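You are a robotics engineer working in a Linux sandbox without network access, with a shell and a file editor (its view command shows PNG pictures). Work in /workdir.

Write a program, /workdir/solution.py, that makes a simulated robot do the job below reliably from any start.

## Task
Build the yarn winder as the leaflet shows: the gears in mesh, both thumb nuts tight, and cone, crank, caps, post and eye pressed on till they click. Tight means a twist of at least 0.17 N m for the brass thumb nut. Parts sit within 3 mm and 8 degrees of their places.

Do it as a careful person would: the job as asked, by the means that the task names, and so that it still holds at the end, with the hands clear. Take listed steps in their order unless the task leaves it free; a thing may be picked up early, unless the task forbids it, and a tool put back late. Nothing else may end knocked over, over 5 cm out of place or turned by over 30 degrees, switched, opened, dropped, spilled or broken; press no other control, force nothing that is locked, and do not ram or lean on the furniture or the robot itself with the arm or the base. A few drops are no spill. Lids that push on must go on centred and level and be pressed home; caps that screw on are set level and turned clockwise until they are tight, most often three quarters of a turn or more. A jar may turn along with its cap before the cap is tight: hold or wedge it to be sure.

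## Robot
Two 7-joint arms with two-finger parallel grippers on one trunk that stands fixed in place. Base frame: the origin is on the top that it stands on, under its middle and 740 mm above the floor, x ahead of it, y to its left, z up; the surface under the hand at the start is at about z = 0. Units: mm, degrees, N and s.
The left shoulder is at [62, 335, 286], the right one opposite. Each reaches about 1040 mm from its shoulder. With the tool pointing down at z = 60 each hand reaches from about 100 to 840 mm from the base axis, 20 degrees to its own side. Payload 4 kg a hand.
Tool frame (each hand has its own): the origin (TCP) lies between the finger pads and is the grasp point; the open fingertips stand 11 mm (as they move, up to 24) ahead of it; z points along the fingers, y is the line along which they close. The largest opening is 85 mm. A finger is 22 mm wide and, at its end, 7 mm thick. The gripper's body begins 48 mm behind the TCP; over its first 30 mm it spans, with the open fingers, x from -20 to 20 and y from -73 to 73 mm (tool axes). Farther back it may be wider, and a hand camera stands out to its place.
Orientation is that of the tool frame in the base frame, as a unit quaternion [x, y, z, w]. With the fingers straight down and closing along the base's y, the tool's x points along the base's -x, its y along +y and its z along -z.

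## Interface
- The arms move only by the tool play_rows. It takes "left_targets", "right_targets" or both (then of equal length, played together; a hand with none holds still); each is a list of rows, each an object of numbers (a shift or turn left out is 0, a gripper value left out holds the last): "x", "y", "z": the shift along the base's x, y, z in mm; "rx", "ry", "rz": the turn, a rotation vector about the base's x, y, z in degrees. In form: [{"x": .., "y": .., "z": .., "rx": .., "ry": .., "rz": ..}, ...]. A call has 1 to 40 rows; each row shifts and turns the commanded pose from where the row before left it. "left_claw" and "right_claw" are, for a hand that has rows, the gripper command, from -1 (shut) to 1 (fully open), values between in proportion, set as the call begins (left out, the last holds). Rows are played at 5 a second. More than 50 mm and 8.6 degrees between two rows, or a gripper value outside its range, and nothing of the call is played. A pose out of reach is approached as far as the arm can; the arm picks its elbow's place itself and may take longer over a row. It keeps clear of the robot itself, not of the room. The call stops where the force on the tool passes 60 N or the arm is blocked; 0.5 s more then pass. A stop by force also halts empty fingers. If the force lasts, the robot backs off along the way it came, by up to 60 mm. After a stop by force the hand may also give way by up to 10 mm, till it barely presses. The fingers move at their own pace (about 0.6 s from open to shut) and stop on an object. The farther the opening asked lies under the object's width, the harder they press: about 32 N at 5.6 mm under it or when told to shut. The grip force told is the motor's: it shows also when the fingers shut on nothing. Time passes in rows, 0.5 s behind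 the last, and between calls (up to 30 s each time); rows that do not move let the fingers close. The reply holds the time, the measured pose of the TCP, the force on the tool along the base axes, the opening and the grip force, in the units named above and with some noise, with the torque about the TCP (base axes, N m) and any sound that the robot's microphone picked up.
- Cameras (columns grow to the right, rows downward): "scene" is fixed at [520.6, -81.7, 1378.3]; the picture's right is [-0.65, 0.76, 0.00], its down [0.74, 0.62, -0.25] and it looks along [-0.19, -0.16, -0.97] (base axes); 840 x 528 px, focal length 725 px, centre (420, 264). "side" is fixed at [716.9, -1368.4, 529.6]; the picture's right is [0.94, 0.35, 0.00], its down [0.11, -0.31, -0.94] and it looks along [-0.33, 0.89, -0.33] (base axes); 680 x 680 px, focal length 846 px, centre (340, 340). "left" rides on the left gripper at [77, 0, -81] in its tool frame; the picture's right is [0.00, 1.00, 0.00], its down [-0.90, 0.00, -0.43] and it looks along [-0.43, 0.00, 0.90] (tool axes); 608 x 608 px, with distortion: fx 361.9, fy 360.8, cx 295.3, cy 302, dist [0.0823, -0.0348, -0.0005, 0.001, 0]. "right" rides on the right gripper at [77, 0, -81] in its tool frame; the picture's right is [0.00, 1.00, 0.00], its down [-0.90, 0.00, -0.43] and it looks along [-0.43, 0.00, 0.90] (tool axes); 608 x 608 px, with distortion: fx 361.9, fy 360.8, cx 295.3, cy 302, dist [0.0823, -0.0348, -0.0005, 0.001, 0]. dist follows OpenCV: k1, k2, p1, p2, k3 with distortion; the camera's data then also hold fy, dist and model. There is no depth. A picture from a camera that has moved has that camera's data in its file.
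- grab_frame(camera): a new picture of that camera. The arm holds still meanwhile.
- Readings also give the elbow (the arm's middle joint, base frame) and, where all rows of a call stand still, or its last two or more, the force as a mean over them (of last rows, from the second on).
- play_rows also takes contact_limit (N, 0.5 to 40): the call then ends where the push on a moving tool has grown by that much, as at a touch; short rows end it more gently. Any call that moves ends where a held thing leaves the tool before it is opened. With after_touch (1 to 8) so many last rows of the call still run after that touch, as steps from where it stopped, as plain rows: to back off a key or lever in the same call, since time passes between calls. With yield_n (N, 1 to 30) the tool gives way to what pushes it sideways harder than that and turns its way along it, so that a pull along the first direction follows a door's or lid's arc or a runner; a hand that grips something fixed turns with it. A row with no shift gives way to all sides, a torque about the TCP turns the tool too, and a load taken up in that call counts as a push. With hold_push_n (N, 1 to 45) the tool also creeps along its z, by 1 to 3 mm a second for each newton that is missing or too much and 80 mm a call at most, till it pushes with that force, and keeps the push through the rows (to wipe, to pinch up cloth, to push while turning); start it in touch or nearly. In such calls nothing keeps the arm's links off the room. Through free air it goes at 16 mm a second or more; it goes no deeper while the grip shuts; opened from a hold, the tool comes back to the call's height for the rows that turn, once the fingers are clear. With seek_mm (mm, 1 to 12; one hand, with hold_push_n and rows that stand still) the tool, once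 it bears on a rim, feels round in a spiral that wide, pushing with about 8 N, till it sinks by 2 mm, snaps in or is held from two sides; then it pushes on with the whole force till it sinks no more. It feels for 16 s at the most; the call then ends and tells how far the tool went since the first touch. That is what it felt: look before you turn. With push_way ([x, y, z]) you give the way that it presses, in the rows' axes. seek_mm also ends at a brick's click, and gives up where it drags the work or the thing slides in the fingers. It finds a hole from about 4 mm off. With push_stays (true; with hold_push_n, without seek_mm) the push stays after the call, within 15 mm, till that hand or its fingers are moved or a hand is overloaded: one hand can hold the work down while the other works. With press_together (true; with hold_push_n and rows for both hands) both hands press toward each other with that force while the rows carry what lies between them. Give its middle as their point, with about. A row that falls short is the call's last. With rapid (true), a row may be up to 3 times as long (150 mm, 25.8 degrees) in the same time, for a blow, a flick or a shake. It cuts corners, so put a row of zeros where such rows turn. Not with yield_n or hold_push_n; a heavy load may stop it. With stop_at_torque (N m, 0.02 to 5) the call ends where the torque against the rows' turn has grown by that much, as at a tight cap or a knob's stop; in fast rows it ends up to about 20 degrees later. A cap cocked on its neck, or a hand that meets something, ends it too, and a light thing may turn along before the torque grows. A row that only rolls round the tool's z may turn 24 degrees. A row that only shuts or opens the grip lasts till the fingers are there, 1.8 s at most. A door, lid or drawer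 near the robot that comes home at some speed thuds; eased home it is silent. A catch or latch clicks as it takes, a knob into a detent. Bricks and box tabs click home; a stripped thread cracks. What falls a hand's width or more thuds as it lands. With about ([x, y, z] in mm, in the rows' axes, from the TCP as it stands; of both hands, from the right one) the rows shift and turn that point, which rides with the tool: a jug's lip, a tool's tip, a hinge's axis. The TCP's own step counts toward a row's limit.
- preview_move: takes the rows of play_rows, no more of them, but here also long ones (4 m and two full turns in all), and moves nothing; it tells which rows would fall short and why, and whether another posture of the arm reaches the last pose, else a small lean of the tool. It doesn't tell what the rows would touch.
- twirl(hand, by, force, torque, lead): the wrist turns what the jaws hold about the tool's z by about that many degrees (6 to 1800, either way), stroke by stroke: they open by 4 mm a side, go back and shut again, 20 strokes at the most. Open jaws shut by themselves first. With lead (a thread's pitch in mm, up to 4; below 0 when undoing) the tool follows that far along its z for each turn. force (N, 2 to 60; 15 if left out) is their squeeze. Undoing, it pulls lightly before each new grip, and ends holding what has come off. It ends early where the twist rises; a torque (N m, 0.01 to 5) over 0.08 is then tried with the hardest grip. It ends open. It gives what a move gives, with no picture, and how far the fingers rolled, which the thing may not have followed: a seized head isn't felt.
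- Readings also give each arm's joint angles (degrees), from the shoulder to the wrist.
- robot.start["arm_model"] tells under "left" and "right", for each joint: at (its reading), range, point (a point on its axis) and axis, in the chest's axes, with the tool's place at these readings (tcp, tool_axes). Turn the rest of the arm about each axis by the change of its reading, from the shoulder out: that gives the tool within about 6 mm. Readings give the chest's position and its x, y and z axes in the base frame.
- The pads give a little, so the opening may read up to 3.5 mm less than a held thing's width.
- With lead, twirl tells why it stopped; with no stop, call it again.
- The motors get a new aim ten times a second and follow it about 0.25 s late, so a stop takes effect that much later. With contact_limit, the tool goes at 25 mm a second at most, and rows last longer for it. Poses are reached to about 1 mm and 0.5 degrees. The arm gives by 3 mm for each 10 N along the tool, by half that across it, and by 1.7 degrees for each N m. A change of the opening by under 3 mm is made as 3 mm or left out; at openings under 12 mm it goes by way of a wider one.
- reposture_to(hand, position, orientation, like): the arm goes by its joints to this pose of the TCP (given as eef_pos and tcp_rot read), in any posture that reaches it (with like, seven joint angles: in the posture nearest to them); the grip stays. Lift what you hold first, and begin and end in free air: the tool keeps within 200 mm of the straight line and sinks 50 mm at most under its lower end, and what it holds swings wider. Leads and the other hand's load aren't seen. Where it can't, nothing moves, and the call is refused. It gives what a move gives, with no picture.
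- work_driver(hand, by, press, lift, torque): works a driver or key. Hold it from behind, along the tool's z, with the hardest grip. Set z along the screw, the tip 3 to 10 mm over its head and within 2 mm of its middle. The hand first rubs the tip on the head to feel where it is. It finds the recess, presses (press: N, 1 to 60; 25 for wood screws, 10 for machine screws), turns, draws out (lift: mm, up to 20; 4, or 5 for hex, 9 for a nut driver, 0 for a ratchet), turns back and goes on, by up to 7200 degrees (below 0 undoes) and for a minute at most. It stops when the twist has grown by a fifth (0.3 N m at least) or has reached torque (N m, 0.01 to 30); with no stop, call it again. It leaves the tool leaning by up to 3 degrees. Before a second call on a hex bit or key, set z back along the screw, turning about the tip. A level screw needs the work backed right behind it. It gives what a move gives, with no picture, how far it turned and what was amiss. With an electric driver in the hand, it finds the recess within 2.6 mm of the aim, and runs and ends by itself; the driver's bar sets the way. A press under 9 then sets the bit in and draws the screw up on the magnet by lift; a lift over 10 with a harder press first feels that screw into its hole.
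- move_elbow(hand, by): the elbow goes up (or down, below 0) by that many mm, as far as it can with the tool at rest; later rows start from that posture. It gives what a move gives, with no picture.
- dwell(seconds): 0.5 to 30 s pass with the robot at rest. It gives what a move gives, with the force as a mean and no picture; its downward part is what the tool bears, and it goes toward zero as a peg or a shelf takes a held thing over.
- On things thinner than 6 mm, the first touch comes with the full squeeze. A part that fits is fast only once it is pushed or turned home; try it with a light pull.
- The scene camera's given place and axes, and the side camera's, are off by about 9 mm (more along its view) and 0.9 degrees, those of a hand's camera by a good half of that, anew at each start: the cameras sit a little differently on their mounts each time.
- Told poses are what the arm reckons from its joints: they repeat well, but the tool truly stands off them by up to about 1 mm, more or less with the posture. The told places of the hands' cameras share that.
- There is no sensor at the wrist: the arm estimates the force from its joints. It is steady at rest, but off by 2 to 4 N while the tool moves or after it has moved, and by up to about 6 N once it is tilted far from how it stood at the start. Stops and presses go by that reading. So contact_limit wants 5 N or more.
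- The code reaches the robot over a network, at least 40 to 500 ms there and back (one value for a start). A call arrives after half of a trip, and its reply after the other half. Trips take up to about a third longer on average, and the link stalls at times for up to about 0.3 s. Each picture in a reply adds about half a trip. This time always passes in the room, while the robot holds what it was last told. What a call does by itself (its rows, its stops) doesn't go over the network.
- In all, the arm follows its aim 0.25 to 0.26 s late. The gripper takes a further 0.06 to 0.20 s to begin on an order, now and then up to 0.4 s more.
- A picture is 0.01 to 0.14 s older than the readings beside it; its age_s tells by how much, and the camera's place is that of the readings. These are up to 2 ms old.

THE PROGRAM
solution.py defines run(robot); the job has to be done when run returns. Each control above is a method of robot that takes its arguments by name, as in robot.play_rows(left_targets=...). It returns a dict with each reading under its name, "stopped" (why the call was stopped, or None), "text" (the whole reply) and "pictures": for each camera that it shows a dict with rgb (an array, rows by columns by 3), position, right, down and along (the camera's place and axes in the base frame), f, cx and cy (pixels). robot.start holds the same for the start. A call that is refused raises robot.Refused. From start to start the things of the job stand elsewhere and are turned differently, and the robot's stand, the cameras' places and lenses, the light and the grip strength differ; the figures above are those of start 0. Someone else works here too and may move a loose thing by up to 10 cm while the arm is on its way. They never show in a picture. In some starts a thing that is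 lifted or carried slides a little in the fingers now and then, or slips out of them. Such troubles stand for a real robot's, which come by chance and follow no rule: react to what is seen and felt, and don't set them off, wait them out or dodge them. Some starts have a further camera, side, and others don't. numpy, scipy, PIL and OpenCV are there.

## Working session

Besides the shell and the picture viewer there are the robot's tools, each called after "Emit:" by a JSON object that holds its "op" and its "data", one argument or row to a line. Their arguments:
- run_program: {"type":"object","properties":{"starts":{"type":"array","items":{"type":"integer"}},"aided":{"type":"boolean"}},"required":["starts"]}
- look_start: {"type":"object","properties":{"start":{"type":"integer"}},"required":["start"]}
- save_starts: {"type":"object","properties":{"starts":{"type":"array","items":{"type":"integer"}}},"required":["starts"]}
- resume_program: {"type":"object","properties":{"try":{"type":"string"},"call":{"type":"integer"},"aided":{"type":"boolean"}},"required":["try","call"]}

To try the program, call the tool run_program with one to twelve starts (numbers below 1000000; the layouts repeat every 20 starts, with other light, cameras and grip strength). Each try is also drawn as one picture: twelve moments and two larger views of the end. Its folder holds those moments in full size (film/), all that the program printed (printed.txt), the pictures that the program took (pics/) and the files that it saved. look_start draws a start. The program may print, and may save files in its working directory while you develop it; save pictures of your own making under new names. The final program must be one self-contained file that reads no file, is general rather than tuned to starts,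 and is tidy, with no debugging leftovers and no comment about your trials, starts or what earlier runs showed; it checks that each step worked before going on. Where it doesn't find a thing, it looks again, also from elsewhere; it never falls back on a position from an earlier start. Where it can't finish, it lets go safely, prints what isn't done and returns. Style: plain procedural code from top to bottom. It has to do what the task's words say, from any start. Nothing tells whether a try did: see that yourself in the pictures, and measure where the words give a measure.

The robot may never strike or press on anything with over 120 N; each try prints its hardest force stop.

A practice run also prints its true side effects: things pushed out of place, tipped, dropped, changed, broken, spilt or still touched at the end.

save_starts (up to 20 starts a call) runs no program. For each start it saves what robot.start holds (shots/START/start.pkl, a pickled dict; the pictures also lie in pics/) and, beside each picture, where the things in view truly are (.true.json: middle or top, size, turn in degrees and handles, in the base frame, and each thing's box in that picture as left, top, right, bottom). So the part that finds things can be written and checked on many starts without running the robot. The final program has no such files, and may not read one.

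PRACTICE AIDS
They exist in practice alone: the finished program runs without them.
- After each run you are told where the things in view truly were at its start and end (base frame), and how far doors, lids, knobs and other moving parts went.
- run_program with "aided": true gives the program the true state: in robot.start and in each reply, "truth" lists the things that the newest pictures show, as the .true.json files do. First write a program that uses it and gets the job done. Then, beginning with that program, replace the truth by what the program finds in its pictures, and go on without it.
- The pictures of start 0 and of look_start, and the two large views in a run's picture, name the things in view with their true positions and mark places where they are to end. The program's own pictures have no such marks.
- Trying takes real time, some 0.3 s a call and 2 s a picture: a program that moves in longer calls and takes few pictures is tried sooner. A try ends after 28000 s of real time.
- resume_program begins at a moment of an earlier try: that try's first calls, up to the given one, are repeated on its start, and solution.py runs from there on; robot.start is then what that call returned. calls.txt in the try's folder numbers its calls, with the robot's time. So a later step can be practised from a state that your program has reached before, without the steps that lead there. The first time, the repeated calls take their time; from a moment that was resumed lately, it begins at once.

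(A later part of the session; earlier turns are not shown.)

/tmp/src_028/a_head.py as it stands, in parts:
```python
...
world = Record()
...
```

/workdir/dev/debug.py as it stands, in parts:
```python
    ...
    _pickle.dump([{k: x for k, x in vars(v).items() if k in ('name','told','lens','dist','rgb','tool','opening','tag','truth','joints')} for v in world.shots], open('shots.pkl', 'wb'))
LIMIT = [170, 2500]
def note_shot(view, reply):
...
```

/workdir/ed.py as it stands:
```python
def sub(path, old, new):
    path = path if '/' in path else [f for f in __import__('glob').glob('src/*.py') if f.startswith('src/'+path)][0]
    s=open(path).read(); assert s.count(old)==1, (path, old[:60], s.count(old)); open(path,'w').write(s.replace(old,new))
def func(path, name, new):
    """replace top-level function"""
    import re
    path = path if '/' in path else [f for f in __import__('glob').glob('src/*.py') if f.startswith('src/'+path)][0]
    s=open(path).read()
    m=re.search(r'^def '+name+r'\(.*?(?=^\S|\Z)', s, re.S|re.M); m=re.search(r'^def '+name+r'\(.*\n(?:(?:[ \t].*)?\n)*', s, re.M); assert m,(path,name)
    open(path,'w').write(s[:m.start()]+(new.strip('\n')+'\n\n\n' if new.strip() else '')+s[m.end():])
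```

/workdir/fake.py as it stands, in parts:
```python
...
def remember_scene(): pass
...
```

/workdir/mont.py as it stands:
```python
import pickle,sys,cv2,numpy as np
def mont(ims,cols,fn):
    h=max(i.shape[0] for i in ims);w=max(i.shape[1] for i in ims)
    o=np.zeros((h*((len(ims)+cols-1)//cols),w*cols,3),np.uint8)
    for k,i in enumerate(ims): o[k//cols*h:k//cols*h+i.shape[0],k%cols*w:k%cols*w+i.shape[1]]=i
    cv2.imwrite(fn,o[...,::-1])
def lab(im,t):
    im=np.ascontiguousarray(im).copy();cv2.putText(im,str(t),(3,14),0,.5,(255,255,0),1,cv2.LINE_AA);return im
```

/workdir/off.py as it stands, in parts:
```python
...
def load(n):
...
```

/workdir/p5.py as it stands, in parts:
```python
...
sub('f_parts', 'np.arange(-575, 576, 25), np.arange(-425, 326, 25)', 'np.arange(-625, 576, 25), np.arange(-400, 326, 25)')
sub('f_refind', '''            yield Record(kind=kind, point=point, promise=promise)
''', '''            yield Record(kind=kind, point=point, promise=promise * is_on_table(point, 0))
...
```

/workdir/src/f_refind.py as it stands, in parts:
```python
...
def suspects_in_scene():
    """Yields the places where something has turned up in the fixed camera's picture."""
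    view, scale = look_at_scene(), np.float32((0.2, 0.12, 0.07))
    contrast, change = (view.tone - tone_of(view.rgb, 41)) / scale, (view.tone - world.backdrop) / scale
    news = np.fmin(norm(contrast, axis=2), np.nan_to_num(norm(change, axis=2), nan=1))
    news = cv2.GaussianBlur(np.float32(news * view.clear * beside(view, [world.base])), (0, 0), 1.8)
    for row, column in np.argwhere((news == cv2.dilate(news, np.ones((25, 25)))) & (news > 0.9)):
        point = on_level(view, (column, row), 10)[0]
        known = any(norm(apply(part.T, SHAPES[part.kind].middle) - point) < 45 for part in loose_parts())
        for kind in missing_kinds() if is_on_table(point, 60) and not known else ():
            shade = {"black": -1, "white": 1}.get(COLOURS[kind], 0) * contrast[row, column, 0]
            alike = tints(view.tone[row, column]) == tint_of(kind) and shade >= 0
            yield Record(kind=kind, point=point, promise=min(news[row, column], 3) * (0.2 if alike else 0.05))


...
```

```bash
cd /workdir && cat src/g_plan.py
```

```text
# ---------------------------------------------------------------- choosing hands and grasps

def hold(z, width, depth, yaws=None, x=0.0):
    """A place to grip a part: how wide it is there, how far the fingertips pass it, and the yaws unless it is round."""
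    return Record(point=np.array([x, 0, z]), width=width, depth=depth, yaws=yaws, endwise=False)


def endwise(length, depth, x=0.0):
    """A grip on top and bottom of a part that lies on its side."""
    return Record(point=np.array([x, 0, length / 2]), width=length, depth=depth, yaws=(90, -90), endwise=True)


SQUARELY = (0, 90, 180, 270)
HOLDS = {
    "bush": [hold(15, 12.6, 7)],
    "pinion": [hold(44, 20, 9)],
    "double gear": [hold(29, 20, 6)],
    "drive gear": [hold(44, 20, 9)],
    "spacer": [hold(22, 16, 8)],
    "bridge": [hold(5, 32, 8, (0, 180))],
    "nut": [hold(9, 25, 6)],
    "platter": [hold(19, 23.8, 6)],
    "cone": [hold(50, 33.5, 8), hold(59, 32, 8)],
    "green cap": [hold(7, 27.9, 5)],
    "crank": [hold(7, 27, 5.5, (0, 180), x=-3)],
    "grip": [hold(13, 19.8, 7)],
    "end cap": [hold(6, 16, 4)],
    "post": [hold(79, 13.8, 9, SQUARELY)],
    "eye": [hold(8, 15.8, 6, (90, 270)), hold(22.2, 18.9, 6, (0, 180))],
}
HOLDS_FOR_MOVING = {
    "bush": [hold(21, 12.6, 7), hold(1.2, 19.6, 4), endwise(26.8, 6)],
    "pinion": [hold(27, 20, 7)],
    "double gear": [hold(5, 52, 5)],
    "drive gear": [hold(16, 58, 5)],
    "spacer": [hold(10, 16, 7), endwise(32, 6)],
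    "bridge": [hold(5, 32, 8, (0, 180), x) for x in (-68, 68)],
    "nut": [hold(5.5, 25, 4), endwise(14, 6)],
    "platter": [hold(5, 55.8, 5)],
    "cone": [endwise(77.7, 8)],
    "green cap": [endwise(14, 6)],
    "crank": [hold(31, 7.7, 7, x=CRANK_PIN), endwise(13, 6, x=5)],
    "grip": [hold(18, 19.8, 7), endwise(24, 6)],
    "end cap": [hold(8.5, 16, 4), endwise(12.8, 6)],
    "post": [hold(45, 13.8, 6, SQUARELY)],
    "eye": [endwise(31.6, 5)],
}
SCANT_GRIPS = ((5, 5), (0, 4), (-5, 5), (6.5, 4), (0, 3), (-6.5, 4), (7, 3), (-7, 3))


def fit_fingers(place, aim, T, own, near):
    """How the fingers get round a part: less deep, off the middle or less open where they would touch something."""
    side = 1 if (T @ aim)[2, 0] > 0 else -1
    for gap, (shift, depth) in itertools.product((14, 7), [(0, place.depth), (0, 0.75 * place.depth), *SCANT_GRIPS]):
        G = aim @ pose((side * shift, 0, depth - fingertip(place.width)))
        parted = [hand_boxes(place.width + 4), hand_boxes(place.width + gap)]
        if (above_table(hand_boxes(place.width), T @ G) > 1.3 and all(clearance(boxes, T @ G, own) > 0.8 for boxes in parted)
                and all(clearance(boxes, T @ G, near) > 2.2 for boxes in parted)):
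            cost = 3 * abs(place.depth - depth) + 2 * abs(shift) + 5 * (14 - gap)
            return Record(hold=place, G=G, opening=place.width + gap, cost=cost)
    return None


def grasps(kind, holds, T, tilts, cloud=None):
    """Ways to grip a part that rests at T: records with the hold, the opening and the tool's pose in the part's frame."""
    result, own, level = [], apply(T, SHAPES[kind].cloud), heading(T[2, :2])
    near = own[:0] if cloud is None else cloud[cdist(cloud, own[::10]).min(axis=1) < 60]
    for rank, place in enumerate(holds):
        yaws = place.yaws or (range(0, 360, 15) if abs(T[2, 2]) > 0.97 else (level, level + 180))
        for yaw, tilt in itertools.product(yaws, tilts):
            aim = pointing(place.point, yaw, tilt)
            if place.endwise:
                aim, tilt = pose(place.point) @ spin(level + tilt) @ pose(turn=(yaw, 0, 0)), 90
            roll = abs((T @ aim)[2, 1])
            grasp = fit_fingers(place, aim, T, own, near) if roll < 0.7 and lean(T @ aim) > 117 else None
            if grasp:
                grasp.tilt, grasp.cost = tilt, grasp.cost + 30 * rank + 200 * max(roll - 0.2, 0)
                result.append(grasp)
    return result


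def stand_off(kind, grasp):
    """How far back from a grasp the fingers are clear of the part, and the camera sees it well."""
    return max(55, 20 + fingertip(grasp.hold.width) - apply(inv(grasp.G), SHAPES[kind].corners)[:, 2].min())


def effort(hand, poses, width, cloud, least_room):
    """What it costs to have the hand at these poses; infinite where it has no room or can't reach."""
    if any(hand == barred and norm(step_between(poses[0], T)) < 12 for barred, T in world.barred):
        return np.inf
    boxes = hand_boxes(width)
    room = min(clearance(boxes, T, cloud) for T in poses)
    if room < least_room or min(above_table(boxes, T) for T in poses) < 1:
        return np.inf
    Q = []
    for T in (poses[0], poses[-1]):
        Q.append(easiest_posture(hand, T))
        if Q[-1] is None:
            return np.inf
    crowding = max(430 - norm(poses[0][:2, 3] - world.arms[other_hand(hand)].shoulder[:2]), 0)
    crowding += max(260 - off_wall(world.arms[hand].shoulder), 0)
    tightness = 4 * max(14 - room, 0) + 3 * max(24 - headroom(poses[-1], width), 0)
    return strain(world.arms[hand], np.array(Q)).max() + tightness + 0.7 * crowding


def effort_on_table(hand, kind, T, grasp, cloud):
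    """The cost of taking up, or setting down, a part at T."""
    poses = [backed(T @ grasp.G, stand_off(kind, grasp) * share) for share in (0, 0.3, 0.6, 1)]
    return grasp.cost + effort(hand, poses, grasp.opening, cloud, 2.2)


def seat_of(step):
    below = world.built[step.on].T if step.on in world.built else seat_of(step_for(step.on))
    return below @ step.place


def best_seat(hand, step, G, width, cloud):
    """Of the turns of the part that are alike in its seat, the easiest for this grasp: its cost and the turn."""
    seat = seat_of(step)
    turns = np.arange(0, 360, step.alike)
    if step.alike < 90:
        across = heading(world.base.T[:3, 0]) - heading((seat @ G)[:3, 1]) + 90
        turns = across + turns + (0 if step.fit != "thread" else step.sweep / 2)
    if step.fit == "thread":
        turns = turns[[0, len(turns) // 2]]
    best = (np.inf, 0)
    for turn in turns:
        T = seat @ spin(turn) @ G
        cost = effort(hand, [raised(T, height) for height in (0, 20, 40, 70)], width + 8, cloud, 1.5)
        if step.sweep and cost < np.inf:
            swept = T @ spin(step.sweep)
            cost = max(cost, effort(hand, [swept], width + 8, cloud, 1.5))
            if cost < np.inf and abs(easiest_posture(hand, swept)[6] - easiest_posture(hand, T)[6]) > 150:
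                continue
        best = min(best, (cost, turn))
    return best


def direct_plan(step, part, T, seat_costs):
    """The easiest way to take the part from T straight to its seat: cost, hand and grasp."""
    best = (np.inf, None, None)
    if lean(T) > 10:
        return best
    cloud = obstacles(part)
    for hand, grasp in itertools.product(HANDS, grasps(part.kind, HOLDS[part.kind], T, [0])):
        key = (hand, grasp.cost, round(heading(grasp.G[:3, 1])) % 360 * (step.alike >= 90))
        if key not in seat_costs:
            seat_costs[key] = best_seat(hand, step, grasp.G, grasp.hold.width, cloud)[0]
        cost = seat_costs[key] + 25 * (hand != world.last_hand)
        if cost < best[0]:
            cost += effort_on_table(hand, part.kind, T, grasp, cloud)
            best = (cost, hand, grasp) if cost < best[0] else best
    return best


def free_spots(part, hand):
    """Empty places on the mat, those first that are roomy and handy."""
    grid = np.array([(x, y, 0) for x in range(-350, 351, 25) for y in range(-260, 111, 25) if not -185 < y < -115])
    spots = apply(world.room, grid) * (1, 1, 0)
    cloud = obstacles(part)[::3]
    room = np.array([norm(cloud[:, :2] - spot[:2], axis=1).min() for spot in spots])
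    room -= norm(SHAPES[part.kind].corners[:, :2], axis=1).max()
    reach = np.array([np.abs(norm(spots[:, :2] - world.arms[h].shoulder[:2], axis=1) - 470) for h in HANDS])
    cost = (np.maximum(reach[HANDS.index(hand)] - 90, 0) + 0.4 * np.maximum(reach - 150, 0).sum(axis=0)
            + 3 * np.maximum(70 - room, 0) + 0.15 * norm(grid, axis=1) + 40 * (grid[:, 1] < -150))
    chosen = []
    for i in np.argsort(cost):
        if room[i] > 22 and len(chosen) < 14 and all(norm(spots[i] - spot) > 55 for spot in chosen):
            chosen.append(spots[i])
    return chosen


def release(kind, T, G, width):
    """The pose in which to let a part go for it to come to rest at T, or None.

    Where the hand would lie too flat or touch the table, the part is tipped a little or held a little higher.
    """
    shape, slant = SHAPES[kind], 180 - lean(T @ G)
    foot = norm(shape.corners[shape.corners[:, 2] < 1, :2] - shape.centroid[:2], axis=1).min()
    safe_tip = 0.6 * heading((shape.centroid[2], foot)) * (lean(T) < 1)
    for tip in np.linspace(0, min(safe_tip, slant), 4):
        tipped = stepped(T, np.r_[0, 0, 0, tip * unit(np.cross((T @ G)[:3, 2], (0, 0, -1)))])
        tipped = raised(tipped, -apply(tipped, shape.corners)[:, 2].min())
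        drop = max(1.3 - above_table(hand_boxes(width), tipped @ G), 0)
        if slant - tip < 55 and drop < 1:
            break
    return raised(tipped, drop) if slant - tip < 63 and drop < 8 and abs((T @ G)[2, 1]) < 0.25 else None


def places_to_set_down(part, hand, grasp, attitude):
    """Yields poses where this hand can set the part down in an attitude, the easiest turns at each spot first."""
    cloud, let_go_at = obstacles(part), release(part.kind, attitude, grasp.G, grasp.hold.width)
    for spot in [] if let_go_at is None else free_spots(part, hand):
        places = [pose(spot) @ spin(yaw) for yaw in range(0, 360, 20)]
        costs = [effort_on_table(hand, part.kind, place @ let_go_at, grasp, cloud) for place in places]
        yield from (places[i] @ attitude for i in np.argsort(costs)[:2] if costs[i] < np.inf)


def attitude_of(part):
    """The pose of a part on the table, turned as it is now."""
    T = pose(-part.T[:3, 3]) @ part.T
    return raised(T, -apply(T, SHAPES[part.kind].corners)[:, 2].min())


def ways_to_take(kind, T, cloud, to_stand=False):
    """The grasps on a part at T that have room and are in reach, the easiest of each sort, as hand and grasp.

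    With to_stand, only those that can set it down upright.
    """
    ways = []
    for grasp in grasps(kind, HOLDS[kind] + HOLDS_FOR_MOVING[kind], T, range(-180, 180, 15), cloud):
        last = release(kind, np.eye(4), grasp.G, grasp.hold.width) if to_stand else T
        if last is not None:
            slants = 180 - np.array([lean(T @ grasp.G), lean(last @ grasp.G)])
            extra = 0.02 * slants @ slants + to_stand * (10 * last[2, 3] + 2 * lean(last))
            ways += [(effort_on_table(hand, kind, T, grasp, cloud) + extra, hand, grasp) for hand in HANDS]
    sorts = {}
    for cost, hand, grasp in sorted(ways, key=lambda way: way[0]):
        if cost < np.inf:
            sorts.setdefault((hand, grasp.tilt, grasp.hold.endwise), (hand, grasp))
    return list(sorts.values())


def detour_plan(part):
    """A way to set a part down better: hand, grasp and pose.

    It is stood up where it can be built in from, or else laid where it can be stood up from.
    """
    cloud, seat_costs, second_best = obstacles(part), {}, None
    for hand, grasp in ways_to_take(part.kind, part.T, cloud, True)[:8]:
        for T in itertools.islice(places_to_set_down(part, hand, grasp, np.eye(4)), 16):
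            if direct_plan(step_for(part.kind), part, T, seat_costs)[0] < np.inf:
                return hand, grasp, T
            second_best = second_best or (hand, grasp, T)
    for hand, grasp in [] if second_best else ways_to_take(part.kind, part.T, cloud)[:12]:
        side = grasp.G[:3, 2] * (-1, -1, 0) + 1e-3 * grasp.G[:3, 0]
        attitude = lying(part.kind, heading(side)) if lean(part.T) > 150 else attitude_of(part)
        for T in itertools.islice(places_to_set_down(part, hand, grasp, attitude), 8):
            if ways_to_take(part.kind, T, cloud, True):
                return hand, grasp, T
            if norm(T[:3, 3] - part.T[:3, 3]) > 50:
                second_best = second_best or (hand, grasp, T)
    return second_best


def depth_in(kind, T, cloud):
    """How deep the points of a cloud lie inside a part at T."""
    shape = SHAPES[kind]
    outside = apply(inv(T), cloud) @ shape.planes[:, :3].T + shape.planes[:, 3]
    return -np.maximum.reduceat(outside, shape.first_plane, axis=1).min(initial=0)


def shoves(part):
    """Yields the ways to push a part along with shut fingers: cost, hand, their pose behind it, direction, free length."""
    shape, cloud, boxes = SHAPES[part.kind], obstacles(part), hand_boxes(0)
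    own, centre = apply(part.T, shape.cloud), apply(part.T, shape.centroid)
    near = cloud[norm(cloud - centre, axis=1) < shape.radius + 120]
    allowed = depth_in(part.kind, part.T, near) + 2
    for angle in heading(part.T[:3, 0 if abs(part.T[2, 2]) > 0.7 else 2]) + np.arange(0, 360, 22.5):
        way, options = spin(angle)[:3, 0], []
        for turn in itertools.product(range(0, 360, 45), (0, -25, -50)):
            aim = pointing(centre, angle + turn[0], turn[1])
            aim = raised(aim, max(own[:, 2].min(), 0) + 3 - above_table(boxes, aim))
            behind = (pose(-way * back) @ aim for back in range(10, int(shape.radius) + 30, 2))
            start, free = next((T for T in behind if clearance(boxes, T, own) > 3), None), 0
            while (start is not None and free <= 100 and clearance(boxes, pose(way * free) @ start, cloud) > 1.5
                   and depth_in(part.kind, pose(way * free) @ part.T, near) < allowed):
                free += 10
            for hand in HANDS if free > 20 else ():
                cost = effort(hand, [backed(start, back) for back in (0, 20, 40, 60)], 0, cloud, 1.5)
                options += [(cost + 40 * (turn[0] % 90 > 0) - 2 * turn[1] - free, hand, start, way, free - 10)]
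        yield from sorted((option for option in options if option[0] < np.inf), key=lambda option: option[0])[:1]


def shove_plan(part):
    """The shortest push after which a part can be gripped, or else an easy one: hand, start pose and shift."""
    options, cloud = sorted(shoves(part), key=lambda option: option[0]), obstacles(part)
    for length, (_, hand, start, way, free) in itertools.product((20, 40, 60, 80, 100), options):
        if length <= free and ways_to_take(part.kind, pose(way * length) @ part.T, cloud):
            return hand, start, way * min(length + 20, free)
    return next(((hand, start, way * min(free, 40)) for _, hand, start, way, free in options), None)


def parts_in_the_way(part):
    """The loose parts near one that has no room for a grasp, those first whose going alone would help."""
    near = [other for other in all_but(part, *world.built.values())
            if other.kind in HOLDS and norm(other.T[:2, 3] - part.T[:2, 3]) < 200]
    near.sort(key=lambda other: norm(other.T[:2, 3] - part.T[:2, 3]))
    if not ways_to_take(part.kind, part.T, obstacles(part, *near)):
        return []
    return sorted(near, key=lambda other: not ways_to_take(part.kind, part.T, obstacles(part, other)))
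```

```bash
cd /workdir && cat src/i_build.py
```

```text
# ---------------------------------------------------------------- building

def make_step(name, kind, on, place, entry, fit="loose", alike=15, turns=(), sweep=0):
    """A step of the leaflet.

    entry: the height over its seat where the part meets what takes it. alike: the turn after which it looks the same.
    turns: the turns to try where it stops short. sweep: how far the hand has to turn with it.
    """
    rest = {"loose": 2, "socket": 2, "thread": 8, "click": 4}[fit]
    return Record(name=name, kind=kind, on=on, place=pose(place), entry=entry, fit=fit, alike=alike, turns=turns,
                  sweep=sweep, rest=rest)


MESH, SQUARE = (6, -6, 12, -12, 18), (5, -5)
STEPS = [
    make_step("first bush", "bush", "base", (AXLES[0], 0, 14), 30),
    make_step("second bush", "bush", "base", (AXLES[1], 0, 14), 30),
    make_step("third bush", "bush", "base", (AXLES[2], 0, 14), 30),
    make_step("pinion", "pinion", "base", (AXLES[0], 0, 16.9), 27, alike=180),
    make_step("double gear", "double gear", "base", (AXLES[1], 0, 16.9), 27, alike=180, turns=MESH),
    make_step("drive gear", "drive gear", "base", (AXLES[2], 0, 16.9), 27, alike=180, turns=MESH),
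    make_step("first spacer", "spacer", "base", (STUDS[0], 0, 14), 52),
    make_step("second spacer", "spacer", "base", (STUDS[1], 0, 14), 52),
    make_step("bridge", "bridge", "base", (15, 0, 46), 36, alike=360, turns=(1, -1, 0)),
    make_step("first nut", "nut", "base", (STUDS[0], 0, 54), 12, "thread", sweep=72),
    make_step("second nut", "nut", "base", (STUDS[1], 0, 54), 12, "thread", sweep=72),
    make_step("platter", "platter", "pinion", (0, 0, 55), 10, "socket", turns=range(-10, -101, -10), sweep=100),
    make_step("cone", "cone", "platter", (0, 0, 11), 16, "click"),
    make_step("green cap", "green cap", "cone", (0, 0, 70), 8, "click"),
    make_step("crank", "crank", "drive gear", (0, 0, 55), 10, "click", 360, (10, -10, 20, -20, 32, -32, 45)),
    make_step("grip", "grip", "crank", (CRANK_PIN, 0, 13), 32),
    make_step("end cap", "end cap", "crank", (CRANK_PIN, 0, 37.5), 7.5, "click"),
    make_step("post", "post", "base", (*POST_PEG, 14), 14.5, "click", 90, SQUARE),
    make_step("eye", "eye", "post", (0, 0, 91.7), 9.3, "click", 180, SQUARE),
]
TURNING = ("pinion", "double gear", "drive gear", "crank", "grip", "end cap")


def step_for(kind):
    return next(step for step in STEPS if step.kind == kind)


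def move_built(name, motion):
    """Moves a built part on the map, with all that sits on it."""
    world.built[name].T = motion @ world.built[name].T
    for step in STEPS:
        if step.on == name and step.name in world.built:
            move_built(step.name, motion)


def fit_winder(view, start, reaches=(8, 5, 3, 2, 1.5)):
    """Fits the parts that don't turn, from a start pose of the base. Returns the pose and the score."""
    things = [thing for thing in world.built.values() if thing.kind not in TURNING]
    moved = [Record(kind=thing.kind, T=start @ inv(world.base.T) @ thing.T) for thing in things]
    motion, score = fit_edges(moved, [view], (3, 3, 0, 0, 0, 1.5), reaches, others=all_but(*things))
    return motion @ start, score


def look_at_winder(view):
    """Follows the winder, which stands loose, by the edges of what is built so far."""
    T, score = fit_winder(view, world.base.T)
    if score < 0.42:
        starts = [world.base.T @ pose((x, y, 0)) for x, y in itertools.product((-6, 0, 6), repeat=2)]
        T, score = max([fit_winder(view, start) for start in starts], key=lambda fit: fit[1])
    log("winder", step_between(world.base.T, T), "%.2f" % score)  #D
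    if score < 0.25:
        keep("lost_winder", view, None, 304, 1)  #D
        world.winder_lost = True
        raise Setback("the winder is not where it was")
    move_built("base", T @ inv(world.base.T))


def find_winder():
    """Finds the winder again after it has been moved."""
    views = []
    for _ in range(5):
        view = look_down(world.base.T[:3, 3], 250, lambda view: novelty(view, views))
        if view:
            views.append(view)
            rough = spot_base(view)[1]
            starts = [rough @ pose((x, y, 0)) for x in range(-24, 25, 8) for y in (-6, 0, 6)]
            T, score = max([fit_winder(view, start) for start in starts], key=lambda fit: fit[1])
            log("find winder", fmt(T), score)  #D
            if score > 0.4:
                move_built("base", T @ inv(world.base.T))
                world.winder_lost = False
                return
    raise Setback("the winder was not found again")


def look_at_support(step, view):
    """Measures the part that takes the next one, which has some play and may have turned."""
    if step.on in ("base", "pinion"):
        return
    thing = world.built[step.on]
    turns = {"drive gear": range(-8, 9, 4), "crank": range(-30, 31, 5)}.get(step.on, [0])
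    fits = [fit_thing(thing, [view], (0.15, 0.15, 0, 0, 0, 8 * (len(turns) > 1)), thing.T @ spin(turn)) for turn in turns]
    T, score = max(fits, key=lambda fit: fit[1] - 0.001 * abs(step_between(thing.T, fit[0])[5]))
    log("support", step.on, step_between(thing.T, T), [round(float(f[1]), 2) for f in fits])  #D
    if score > 0.25 and norm(T[:3, 3] - thing.T[:3, 3]) < 2.5:
        move_built(step.on, T @ inv(thing.T))


def height_over(part, seat):
    return part.T[2, 3] - seat[2, 3]


def line_up(part, step):
    """Brings a held part just over its seat, by a picture of both. Returns the seat."""
    hand = part.hand
    cost, turn = best_seat(hand, step, inv(part.in_hand), part.width, obstacles(part))
    if cost == np.inf:
        raise Setback(f"the {part.kind} can't be put in as it is held")
    for _ in range(3):
        goal = seat_of(step) @ spin(turn) @ inv(part.in_hand)
        reach(hand, raised(goal, step.entry + 14), work=goal)
        view = photograph(hand)
        look_at_held_part(part, view)
        look_at_winder(view)
        look_at_support(step, view)
        keep("line_" + part.kind, view, part.T[:3, 3], 200, 2)  #D
        seat = seat_of(step) @ spin(turn)
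        if norm(step_between(goal, seat @ inv(part.in_hand))) < 7:
            break
    go_straight(hand, raised(seat, step.entry + 3) @ inv(part.in_hand))
    log("hover", step_between(seat, part.T), readings(hand))  #D
    return seat


def push(hand, force, steps=still(4), **options):
    play(hand, steps, hold_push_n=force, push_way=[0, 0, -1], **options)
    log("push", force, options, readings(hand), said()[-60:])  #D


def work_down(part, step, seat):
    """Lowers a part, feeling and turning where it stops short. Tells whether it got in."""
    hand = part.hand
    go_straight(hand, raised(seat, -2) @ inv(part.in_hand), pace=4, contact_limit=7)
    log("lower", step_between(seat, part.T), readings(hand))  #D
    stuck_at = height_over(part, seat) if step.fit == "socket" and height_over(part, seat) > step.entry - 2 else np.inf
    for turn in (*step.turns, None):
        if step.rest < height_over(part, seat) < stuck_at - 1.2:
            before = height_over(part, seat)
            push(hand, 8, seek_mm=3)
            log("sought", step_between(seat, part.T))  #D
            stuck_at = height_over(part, seat)
            if stuck_at < before - 2:
                seat = pose((part.T[:3, 3] - seat[:3, 3]) * (1, 1, 0)) @ seat
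        if height_over(part, seat) <= min(step.rest + 3, step.entry - 3) or turn is None:
            break
        goal = raised(seat @ spin(turn), height_over(part, seat)) @ inv(part.in_hand)
        poses = [tool(hand)] + line(tool(hand), goal, 10, 5.5)
        push(hand, 4, [step_between(a, b) for a, b in zip(poses, poses[1:])])
        log("twist", turn, step_between(seat, part.T))  #D
    return height_over(part, seat) <= min(step.rest + 3, step.entry - 3)


def lift_off(part, step, seat):
    go_straight(part.hand, raised(tool(part.hand), step.entry + 10 - height_over(part, seat)), pace=8)


def put_on(part, step):
    """Gets a held part onto what takes it. Returns its seat, turned as the part is."""
    for _ in range(4):
        seat = line_up(part, step)
        if work_down(part, step, seat) or has_clicked(step):
            return seat @ spin(heading((inv(seat) @ part.T)[:3, 0]))
        lift_off(part, step, seat)
    raise Setback(f"the {step.name} would not go on")


def has_clicked(step):
    return step.fit == "click" and world.click_heard


def press_till_click(part, hand):
    """Presses on the top of a part with the shut fingers, harder and harder."""
    above, corners = tool(hand), SHAPES[part.kind].corners
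    top = apply(part.T, (0, 0, corners[norm(corners[:, :2], axis=1) < 20, 2].max()))
    goal = pose(top - above[:3, 3]) @ raised(above, fingertip(0))
    set_jaws(hand, 0)
    go_straight(hand, raised(goal, 6))
    go_straight(hand, raised(goal, -6), pace=4, contact_limit=7)
    for force in (26, 35, 44):
        if not world.click_heard:
            push(hand, force)
            log("pressed", step_between(goal, tool(hand)))  #D
    go_straight(hand, above)
    set_jaws(hand, part.width + 8)


def screw_down(part, step, seat):
    """Turns a nut clockwise, stroke by stroke, till it takes the twist asked for. Tells whether it did."""
    hand, stops = part.hand, []
    home = raised(seat, 1) @ inv(part.in_hand)
    part.hand = None
    for stroke in range(50):
        twist = 0.3 if stroke < 36 else 0.22
        stopped = play(hand, still(1) + [np.r_[0, 0, 0, 0, 0, -step.sweep / 4]] * 4, 0, stop_at_torque=twist)
        stops.append("torque" in (stopped or ""))
        if stroke % 10 == 0 or stroke > 28 or stopped: log("stroke", stroke, step_between(home, tool(hand)), readings(hand))  #D
        if opening(hand) < 0.6 * part.width:
            return False
        if sum(stops[-5:]) >= 3:
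            return True
        back = step_between(tool(hand), home)
        play(hand, still(1) + [back * (1, 1, 1, 1, 1, 0)] + [back * (0, 0, 0, 0, 0, 0.25)] * 4, part.width + 8)
    return False


def height_as_seen(part, step, seat, hand):
    """Lets go, draws the hand back and measures how far over its seat the part sits."""
    part.hand, part.T, world.built[step.name] = None, seat, part
    set_jaws(hand, part.width + 8)
    top = apply(raised(seat, step.entry), SHAPES[part.kind].corners)[:, 2].max()
    go_straight(hand, raised(tool(hand), max(top + 30 - tool(hand)[2, 3], 0, 45 - norm(step_between(tool(hand), seat @ part.grasp.G)[:3]))))
    view = photograph(hand)
    look_at_winder(view)
    if step.on == "crank":
        look_at_support(step, view)
    seat = part.T
    spread = (0, 0, 2, 0, 0, 0 if is_round(part.kind, seat) else 8)
    fits = [fit_thing(part, [view], spread, raised(seat, height)) for height in np.arange(0, step.entry + 3, 3)]
    T, score = max(fits, key=lambda fit: fit[1] - 0.002 * abs(fit[0][2, 3] - seat[2, 3]))
    log("check", part.kind, step_between(seat, T), "%.2f" % score, [(e["foot_top_z"], e["yaw"], e["tilt"]) for e in view.truth or [] if norm(e["centre"] - apply(seat, SHAPES[part.kind].middle)) < 16 and part.kind.split()[-1] in e["name"]])  #D
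    keep("done_" + part.kind, view, part.T[:3, 3], 200, 2)  #D
    if score < 0.15 and not has_clicked(step):
        lose(world.built.pop(step.name))
        raise Setback(f"the {step.name} is not on its seat")
    part.T = raised(T, seat[2, 3] - T[2, 3])
    return T[2, 3] - seat[2, 3]


def grip_again(part, step, hand, height):
    """Takes hold of a part that sits too high. Returns its seat."""
    seat = world.built.pop(step.name).T
    part.T = raised(seat, height)
    grip(part, hand, part.grasp)
    return seat


def put_in(part, step):
    """Builds a held part in, and checks that it sits home."""
    hand, world.click_heard = part.hand, False
    for _ in range(3):
        seat = put_on(part, step)
        if step.fit == "click" and not world.click_heard:
            push(hand, 20)
            log("pushed", step_between(seat, part.T))  #D
        height = height_as_seen(part, step, seat, hand)
        if step.fit == "click" and not world.click_heard and height < step.entry - 2:
            press_till_click(part, hand)
            height = height_as_seen(part, step, part.T, hand)
        if has_clicked(step) or step.fit != "click" and height < 4:
            part.T = part.T @ spin(-step.alike * round(heading((inv(seat_of(step)) @ part.T)[:3, 0]) / step.alike))
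            return
        lift_off(part, step, grip_again(part, step, hand, height))
    raise Setback(f"the {step.name} does not sit as it should")


def screw_in(part, step):
    """Screws a held nut down tight, and checks that it sits home."""
    hand, seat = part.hand, put_on(part, step)
    for tries_left in (2, 1, 0):
        tight = screw_down(part, step, seat)
        height = height_as_seen(part, step, seat, hand)
        if tight and abs(height) < 2.8:
            return
        if tries_left:
            seat = grip_again(part, step, hand, height)
    raise DeadEnd(f"the {step.name} does not get tight")


def tidy_up(step):
    """After a setback: frees the hands, and finds again whatever has gone astray."""
    for hand in HANDS:
        if held_by(hand):
            put_aside(held_by(hand))
    if world.winder_lost:
        find_winder()
    if world.last_seen is not None or not loose_parts(step.kind):
        find_again()
    if not loose_parts(step.kind):
        world.things = all_but(*loose_parts())
        survey()
    if not loose_parts(step.kind):
        raise DeadEnd(f"the {step.kind} was not found")
    if not missing_kinds():
        remember_scene()


def build(step):
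    world.barred = []
    for world.setbacks in range(16):
        try:
            tidy_up(step)
            save_state(step.name)  #D
            log("STEP", step.name, world.setbacks, "call", len(world.shots) + world.calls)  #D
            return screw_in(fetch(step), step) if step.fit == "thread" else put_in(fetch(step), step)
        except Setback as setback:
            print(f"{step.name}: {setback}")
            log("SETBACK", setback)  #D
    raise DeadEnd(f"the {step.name} could not be built in")


def clear_hands():
    for hand in HANDS:
        try:
            if held_by(hand):
                put_aside(held_by(hand))
            follow_route(hand, over(hand, tool(hand), 300, 2), 85)
        except Setback as setback:
            print(setback)


def run(robot):
    steps = list(STEPS)
    try:
        survey(set_up(robot))
        while steps:
            build(steps[0])
            del steps[0]
        print("The yarn winder is built.")
    except (Setback, DeadEnd) as reason:
        print(f"Stopped: {reason}. Not done:", ", ".join(step.name for step in steps))
    clear_hands()
```

```bash
cd /workdir && cat off.py reg.py mk.py && ls runs/029_start64 | head -20 && ls shots | head -40
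```

```text
# offline helper: load a survey run into the world
import pickle,glob,sys,types,time,os
src='\n\n'.join(open(f).read() for f in sorted(glob.glob('src/*.py')))+'\n'+open('dev/debug.py').read()
exec(compile(src,'sol','exec'))
from mont import mont,lab
def log(*a):
    if VERB: print(*a)
VERB=False
def keep(*a,**k): pass
RUNS={0:'019_start0',10:'019_start10',1:'020_start1',3:'020_start3',4:'020_start4',5:'020_start5',6:'020_start6',2:'021_start2',7:'021_start7',8:'021_start8',9:'021_start9',17:'021_start17',18:'021_start18',30:'021_start30'}
NAMES={'brass bush':'bush','blue pinion':'pinion','white double gear':'double gear','green drive gear':'drive gear','black spacer':'spacer','grey bridge plate':'bridge','brass thumb nut':'nut','blue platter':'platter','white yarn cone':'cone','purple crank':'crank','white crank grip':'grip','black end cap':'end cap','green cone cap':'green cap','grey guide post':'post','green yarn eye':'eye'}
def mkview(d):
    v=Record(**d); smooth=cv2.GaussianBlur(v.rgb.astype(np.float32)/255,(0,0),0.6)
    v.lab=cv2.cvtColor(smooth,cv2.COLOR_RGB2Lab); v.size=np.array(smooth.shape[1::-1]); v.clear=np.ones(smooth.shape[:2],np.uint8)
    if v.name in HANDS: mask_fingers(v)
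    return v
def load(n):
    run='runs/'+RUNS.get(n,str(n)); m=pickle.load(open(run+'/meta.pkl','rb')); st=m['start']
    vars(world).clear(); vars(world).update(now=st,mounts=m['mounts'],things=[],barred=[],clicks=0,last_hand=None,last_seen=None,built={},calls=0,shots=[])
    world.arms={h:read_arm(st,h) for h in HANDS}
    world.first_views={k:make_view(k,st['pictures'][k]) for k in ('scene',*HANDS)}
    add_thing('pole',np.eye(4))
    for h in HANDS: add_thing('foot',pose(world.arms[h].shoulder*(1,1,0)))
    world.base=world.built['base']=add_thing('base',m['base']); world.leaflet=add_thing('leaflet',np.eye(4)); lay_out_room(); world.leaflet.T=m['leaflet']; note_room()
    views=[mkview(d) for d in pickle.load(open(run+'/shots.pkl','rb')) if d['name'] in HANDS]
    truth=[]
    for v in views:
        for e in v.truth or []:
            if e['name'] in NAMES and not any(t['name']==e['name'] and norm(np.array(t['centre'])-e['centre'])<6 for t in truth): truth.append(e)
    return views,truth
"""regression: re-examine the recorded close views. python3 reg.py part(0/1/all) [id filter]"""
import re
exec(open('off.py').read())
def cases():
    for d in sorted(glob.glob('runs/02[89]_start*')+glob.glob('runs/0[3-9]*_start*')):
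        try: L=open(d+'/log.txt').read()
        except OSError: continue
        ms=list(re.finditer(r'p(\d+)\] examined (.*?) \[(.*?)\] promise \S+ \((.*?)\) yaw \S+ lean (\S+) score (\S+) colour (\S+) even \d certainty (\S+)',L))
        if not ms or (len(sys.argv)>2 and not any(a.split('.')[0]==d.split('start')[1] for a in sys.argv[2:])): continue
        S=pickle.load(open(d+'/shots.pkl','rb')); room=pickle.load(open(sorted(glob.glob(d+'/state_*'))[0],'rb'))['room']
        for m in ms:
            n=int(m[1]); vs=[s for s in S[n-3:n] if s.get('tag') and s['tag'][0].startswith('exam')]
            if d.endswith('start64') and n>160 or len(vs)<2: continue
            yield dict(id=d.split('start')[1]+'.'+m[1],kind=m[2],point=np.array(m[3].split(),float),was=(m[5],m[8]),views=vs,room=room)
def enter(c):
    _,things,mounts=c['views'][0]['tag']
    vars(world).clear(); vars(world).update(mounts=mounts,things=[],built={},room=c['room'],calls=0,shots=[],last_seen=None,setbacks=1)
    for k,T,h in things:
        t=add_thing(k,T)
        if k=='base': world.base=world.built['base']=t
    for s in STEPS:
        p=[p for p in loose_parts(s.kind) if s.on in world.built and norm((p.T-seat_of(s))[:3,3])<4]
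        if p: world.built[s.name]=p[0]
    views=[mkview(d) for d in c['views']]
    for v in views: sort_pixels(v,True); blank_out(v,loose_parts())
    return views
if __name__=='__main__':
  for i,c in enumerate(cases()):
    if sys.argv[1]!='all' and i%2!=int(sys.argv[1]) or len(sys.argv)>2 and c['id'] not in sys.argv[2:]: continue
    views=enter(c); look_around=lambda k,p:views; kind=c['kind']
    su=Record(kind=kind,point=c['point'],promise=1); examine(su); mid=apply(su.T,SHAPES[kind].middle)
    t=[e for d in c['views'] for e in d['truth'] or [] if norm(e['centre']-c['point'])<45 and kind.split()[-1] in e['name'] and not any(b.kind==kind and norm(apply(b.T,SHAPES[kind].middle)-e['centre'])<5 for b in world.things)]
    bad=t and (norm(mid-t[0]['centre'])>3.5 or su.certainty<2.5) or abs(float(c['was'][0])-lean(su.T))>8 and su.certainty>1.5 or (float(c['was'][1])>1.5)!=(su.certainty>1.5)
    print('!!' if bad else '  ',c['id'],kind,'was',c['was'],'lean %.0f cert %.1f'%(lean(su.T),su.certainty),t and 'truth tilt %d d %.1f'%(t[0]['tilt'],norm(mid-t[0]['centre'])),flush=True)
import sys,glob,re
# usage: mk.py [final] [extra files...]
final='final' in sys.argv
extra=[a for a in sys.argv[1:] if a.endswith('.py')]
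out=sys.argv[sys.argv.index('-o')+1] if '-o' in sys.argv else 'solution.py'
extra=[e for e in extra if e!=out]
parts=[open(f).read().strip('\n') for f in sorted(glob.glob('src/*.py'))]
s='\n\n\n'.join(parts)+'\n'
if final:
    s=''.join(l for l in s.splitlines(True) if not l.rstrip().endswith('#D')).replace('Refused as e:','Refused:')
else:
    s+='\n\n'+open('dev/debug.py').read()+''.join('\n\n'+open(e).read() for e in extra)
compile(s,out,'exec');open(out,'w').write(s);print(out,len(s.splitlines()),'lines')
calls.txt
film
film.png
log.txt
o003_calib.jpg
o006_calib.jpg
o015_take_bush.jpg
o019_exam0_bush.jpg
o019_exam1_bush.jpg
o019_exam2_bush.jpg
o020_take_bush.jpg
o021_down_bush.jpg
o022_take_bush.jpg
o023_line_bush.jpg
o024_done_bush.jpg
o025_take_bush.jpg
o026_line_bush.jpg
o027_done_bush.jpg
o028_take_bush.jpg
o029_line_bush.jpg
0
1
10
11
12
13
14
15
16
17
18
19
2
20
21
22
23
24
25
26
27
28
29
3
30
31
32
33
34
35
36
37
38
39
4
5
6
7
8
9
```

```bash
cd /workdir && cat > t62.py <<'E'
exec(open('off.py').read())
views,truth=load(0)
st=world.now
class R:
    def grab_frame(self,camera): return {**st,'text':''}
world.robot=R(); world.click_heard=False; world.backdrop=np.nan
t=time.time()
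s=list(suspects_in_scene()); print(len(s),time.time()-t)
remember_scene(); print(world.backdrop.shape, np.isnan(world.backdrop).mean())
s=list(suspects_in_scene()); print(len(s))
for x in s[:40:15]: print(x)
E
python3 t62.py; sed -i 's/LIMIT = \[170, 2500\]/LIMIT = [220, 2500]/' dev/debug.py; python3 mk.py
```

```text
9090 1.0533881187438965
(528, 840, 3) 0.2982548701298701
0
solution.py 2449 lines
```

```bash
cd /workdir && python3 - <<'E'
from ed import *
sub('f_refind','''    news = np.fmin(norm(contrast, axis=2), np.nan_to_num(norm(change, axis=2), nan=1))
''','''    news, change = norm(contrast, axis=2), norm(change, axis=2)
    news = np.where(np.isnan(change), 0.3 * news, np.minimum(news, change))
''')
E
python3 t62.py; python3 mk.py
```

```text
405 0.5458171367645264
(528, 840, 3) 0.2982548701298701
0
solution.py 2450 lines
```

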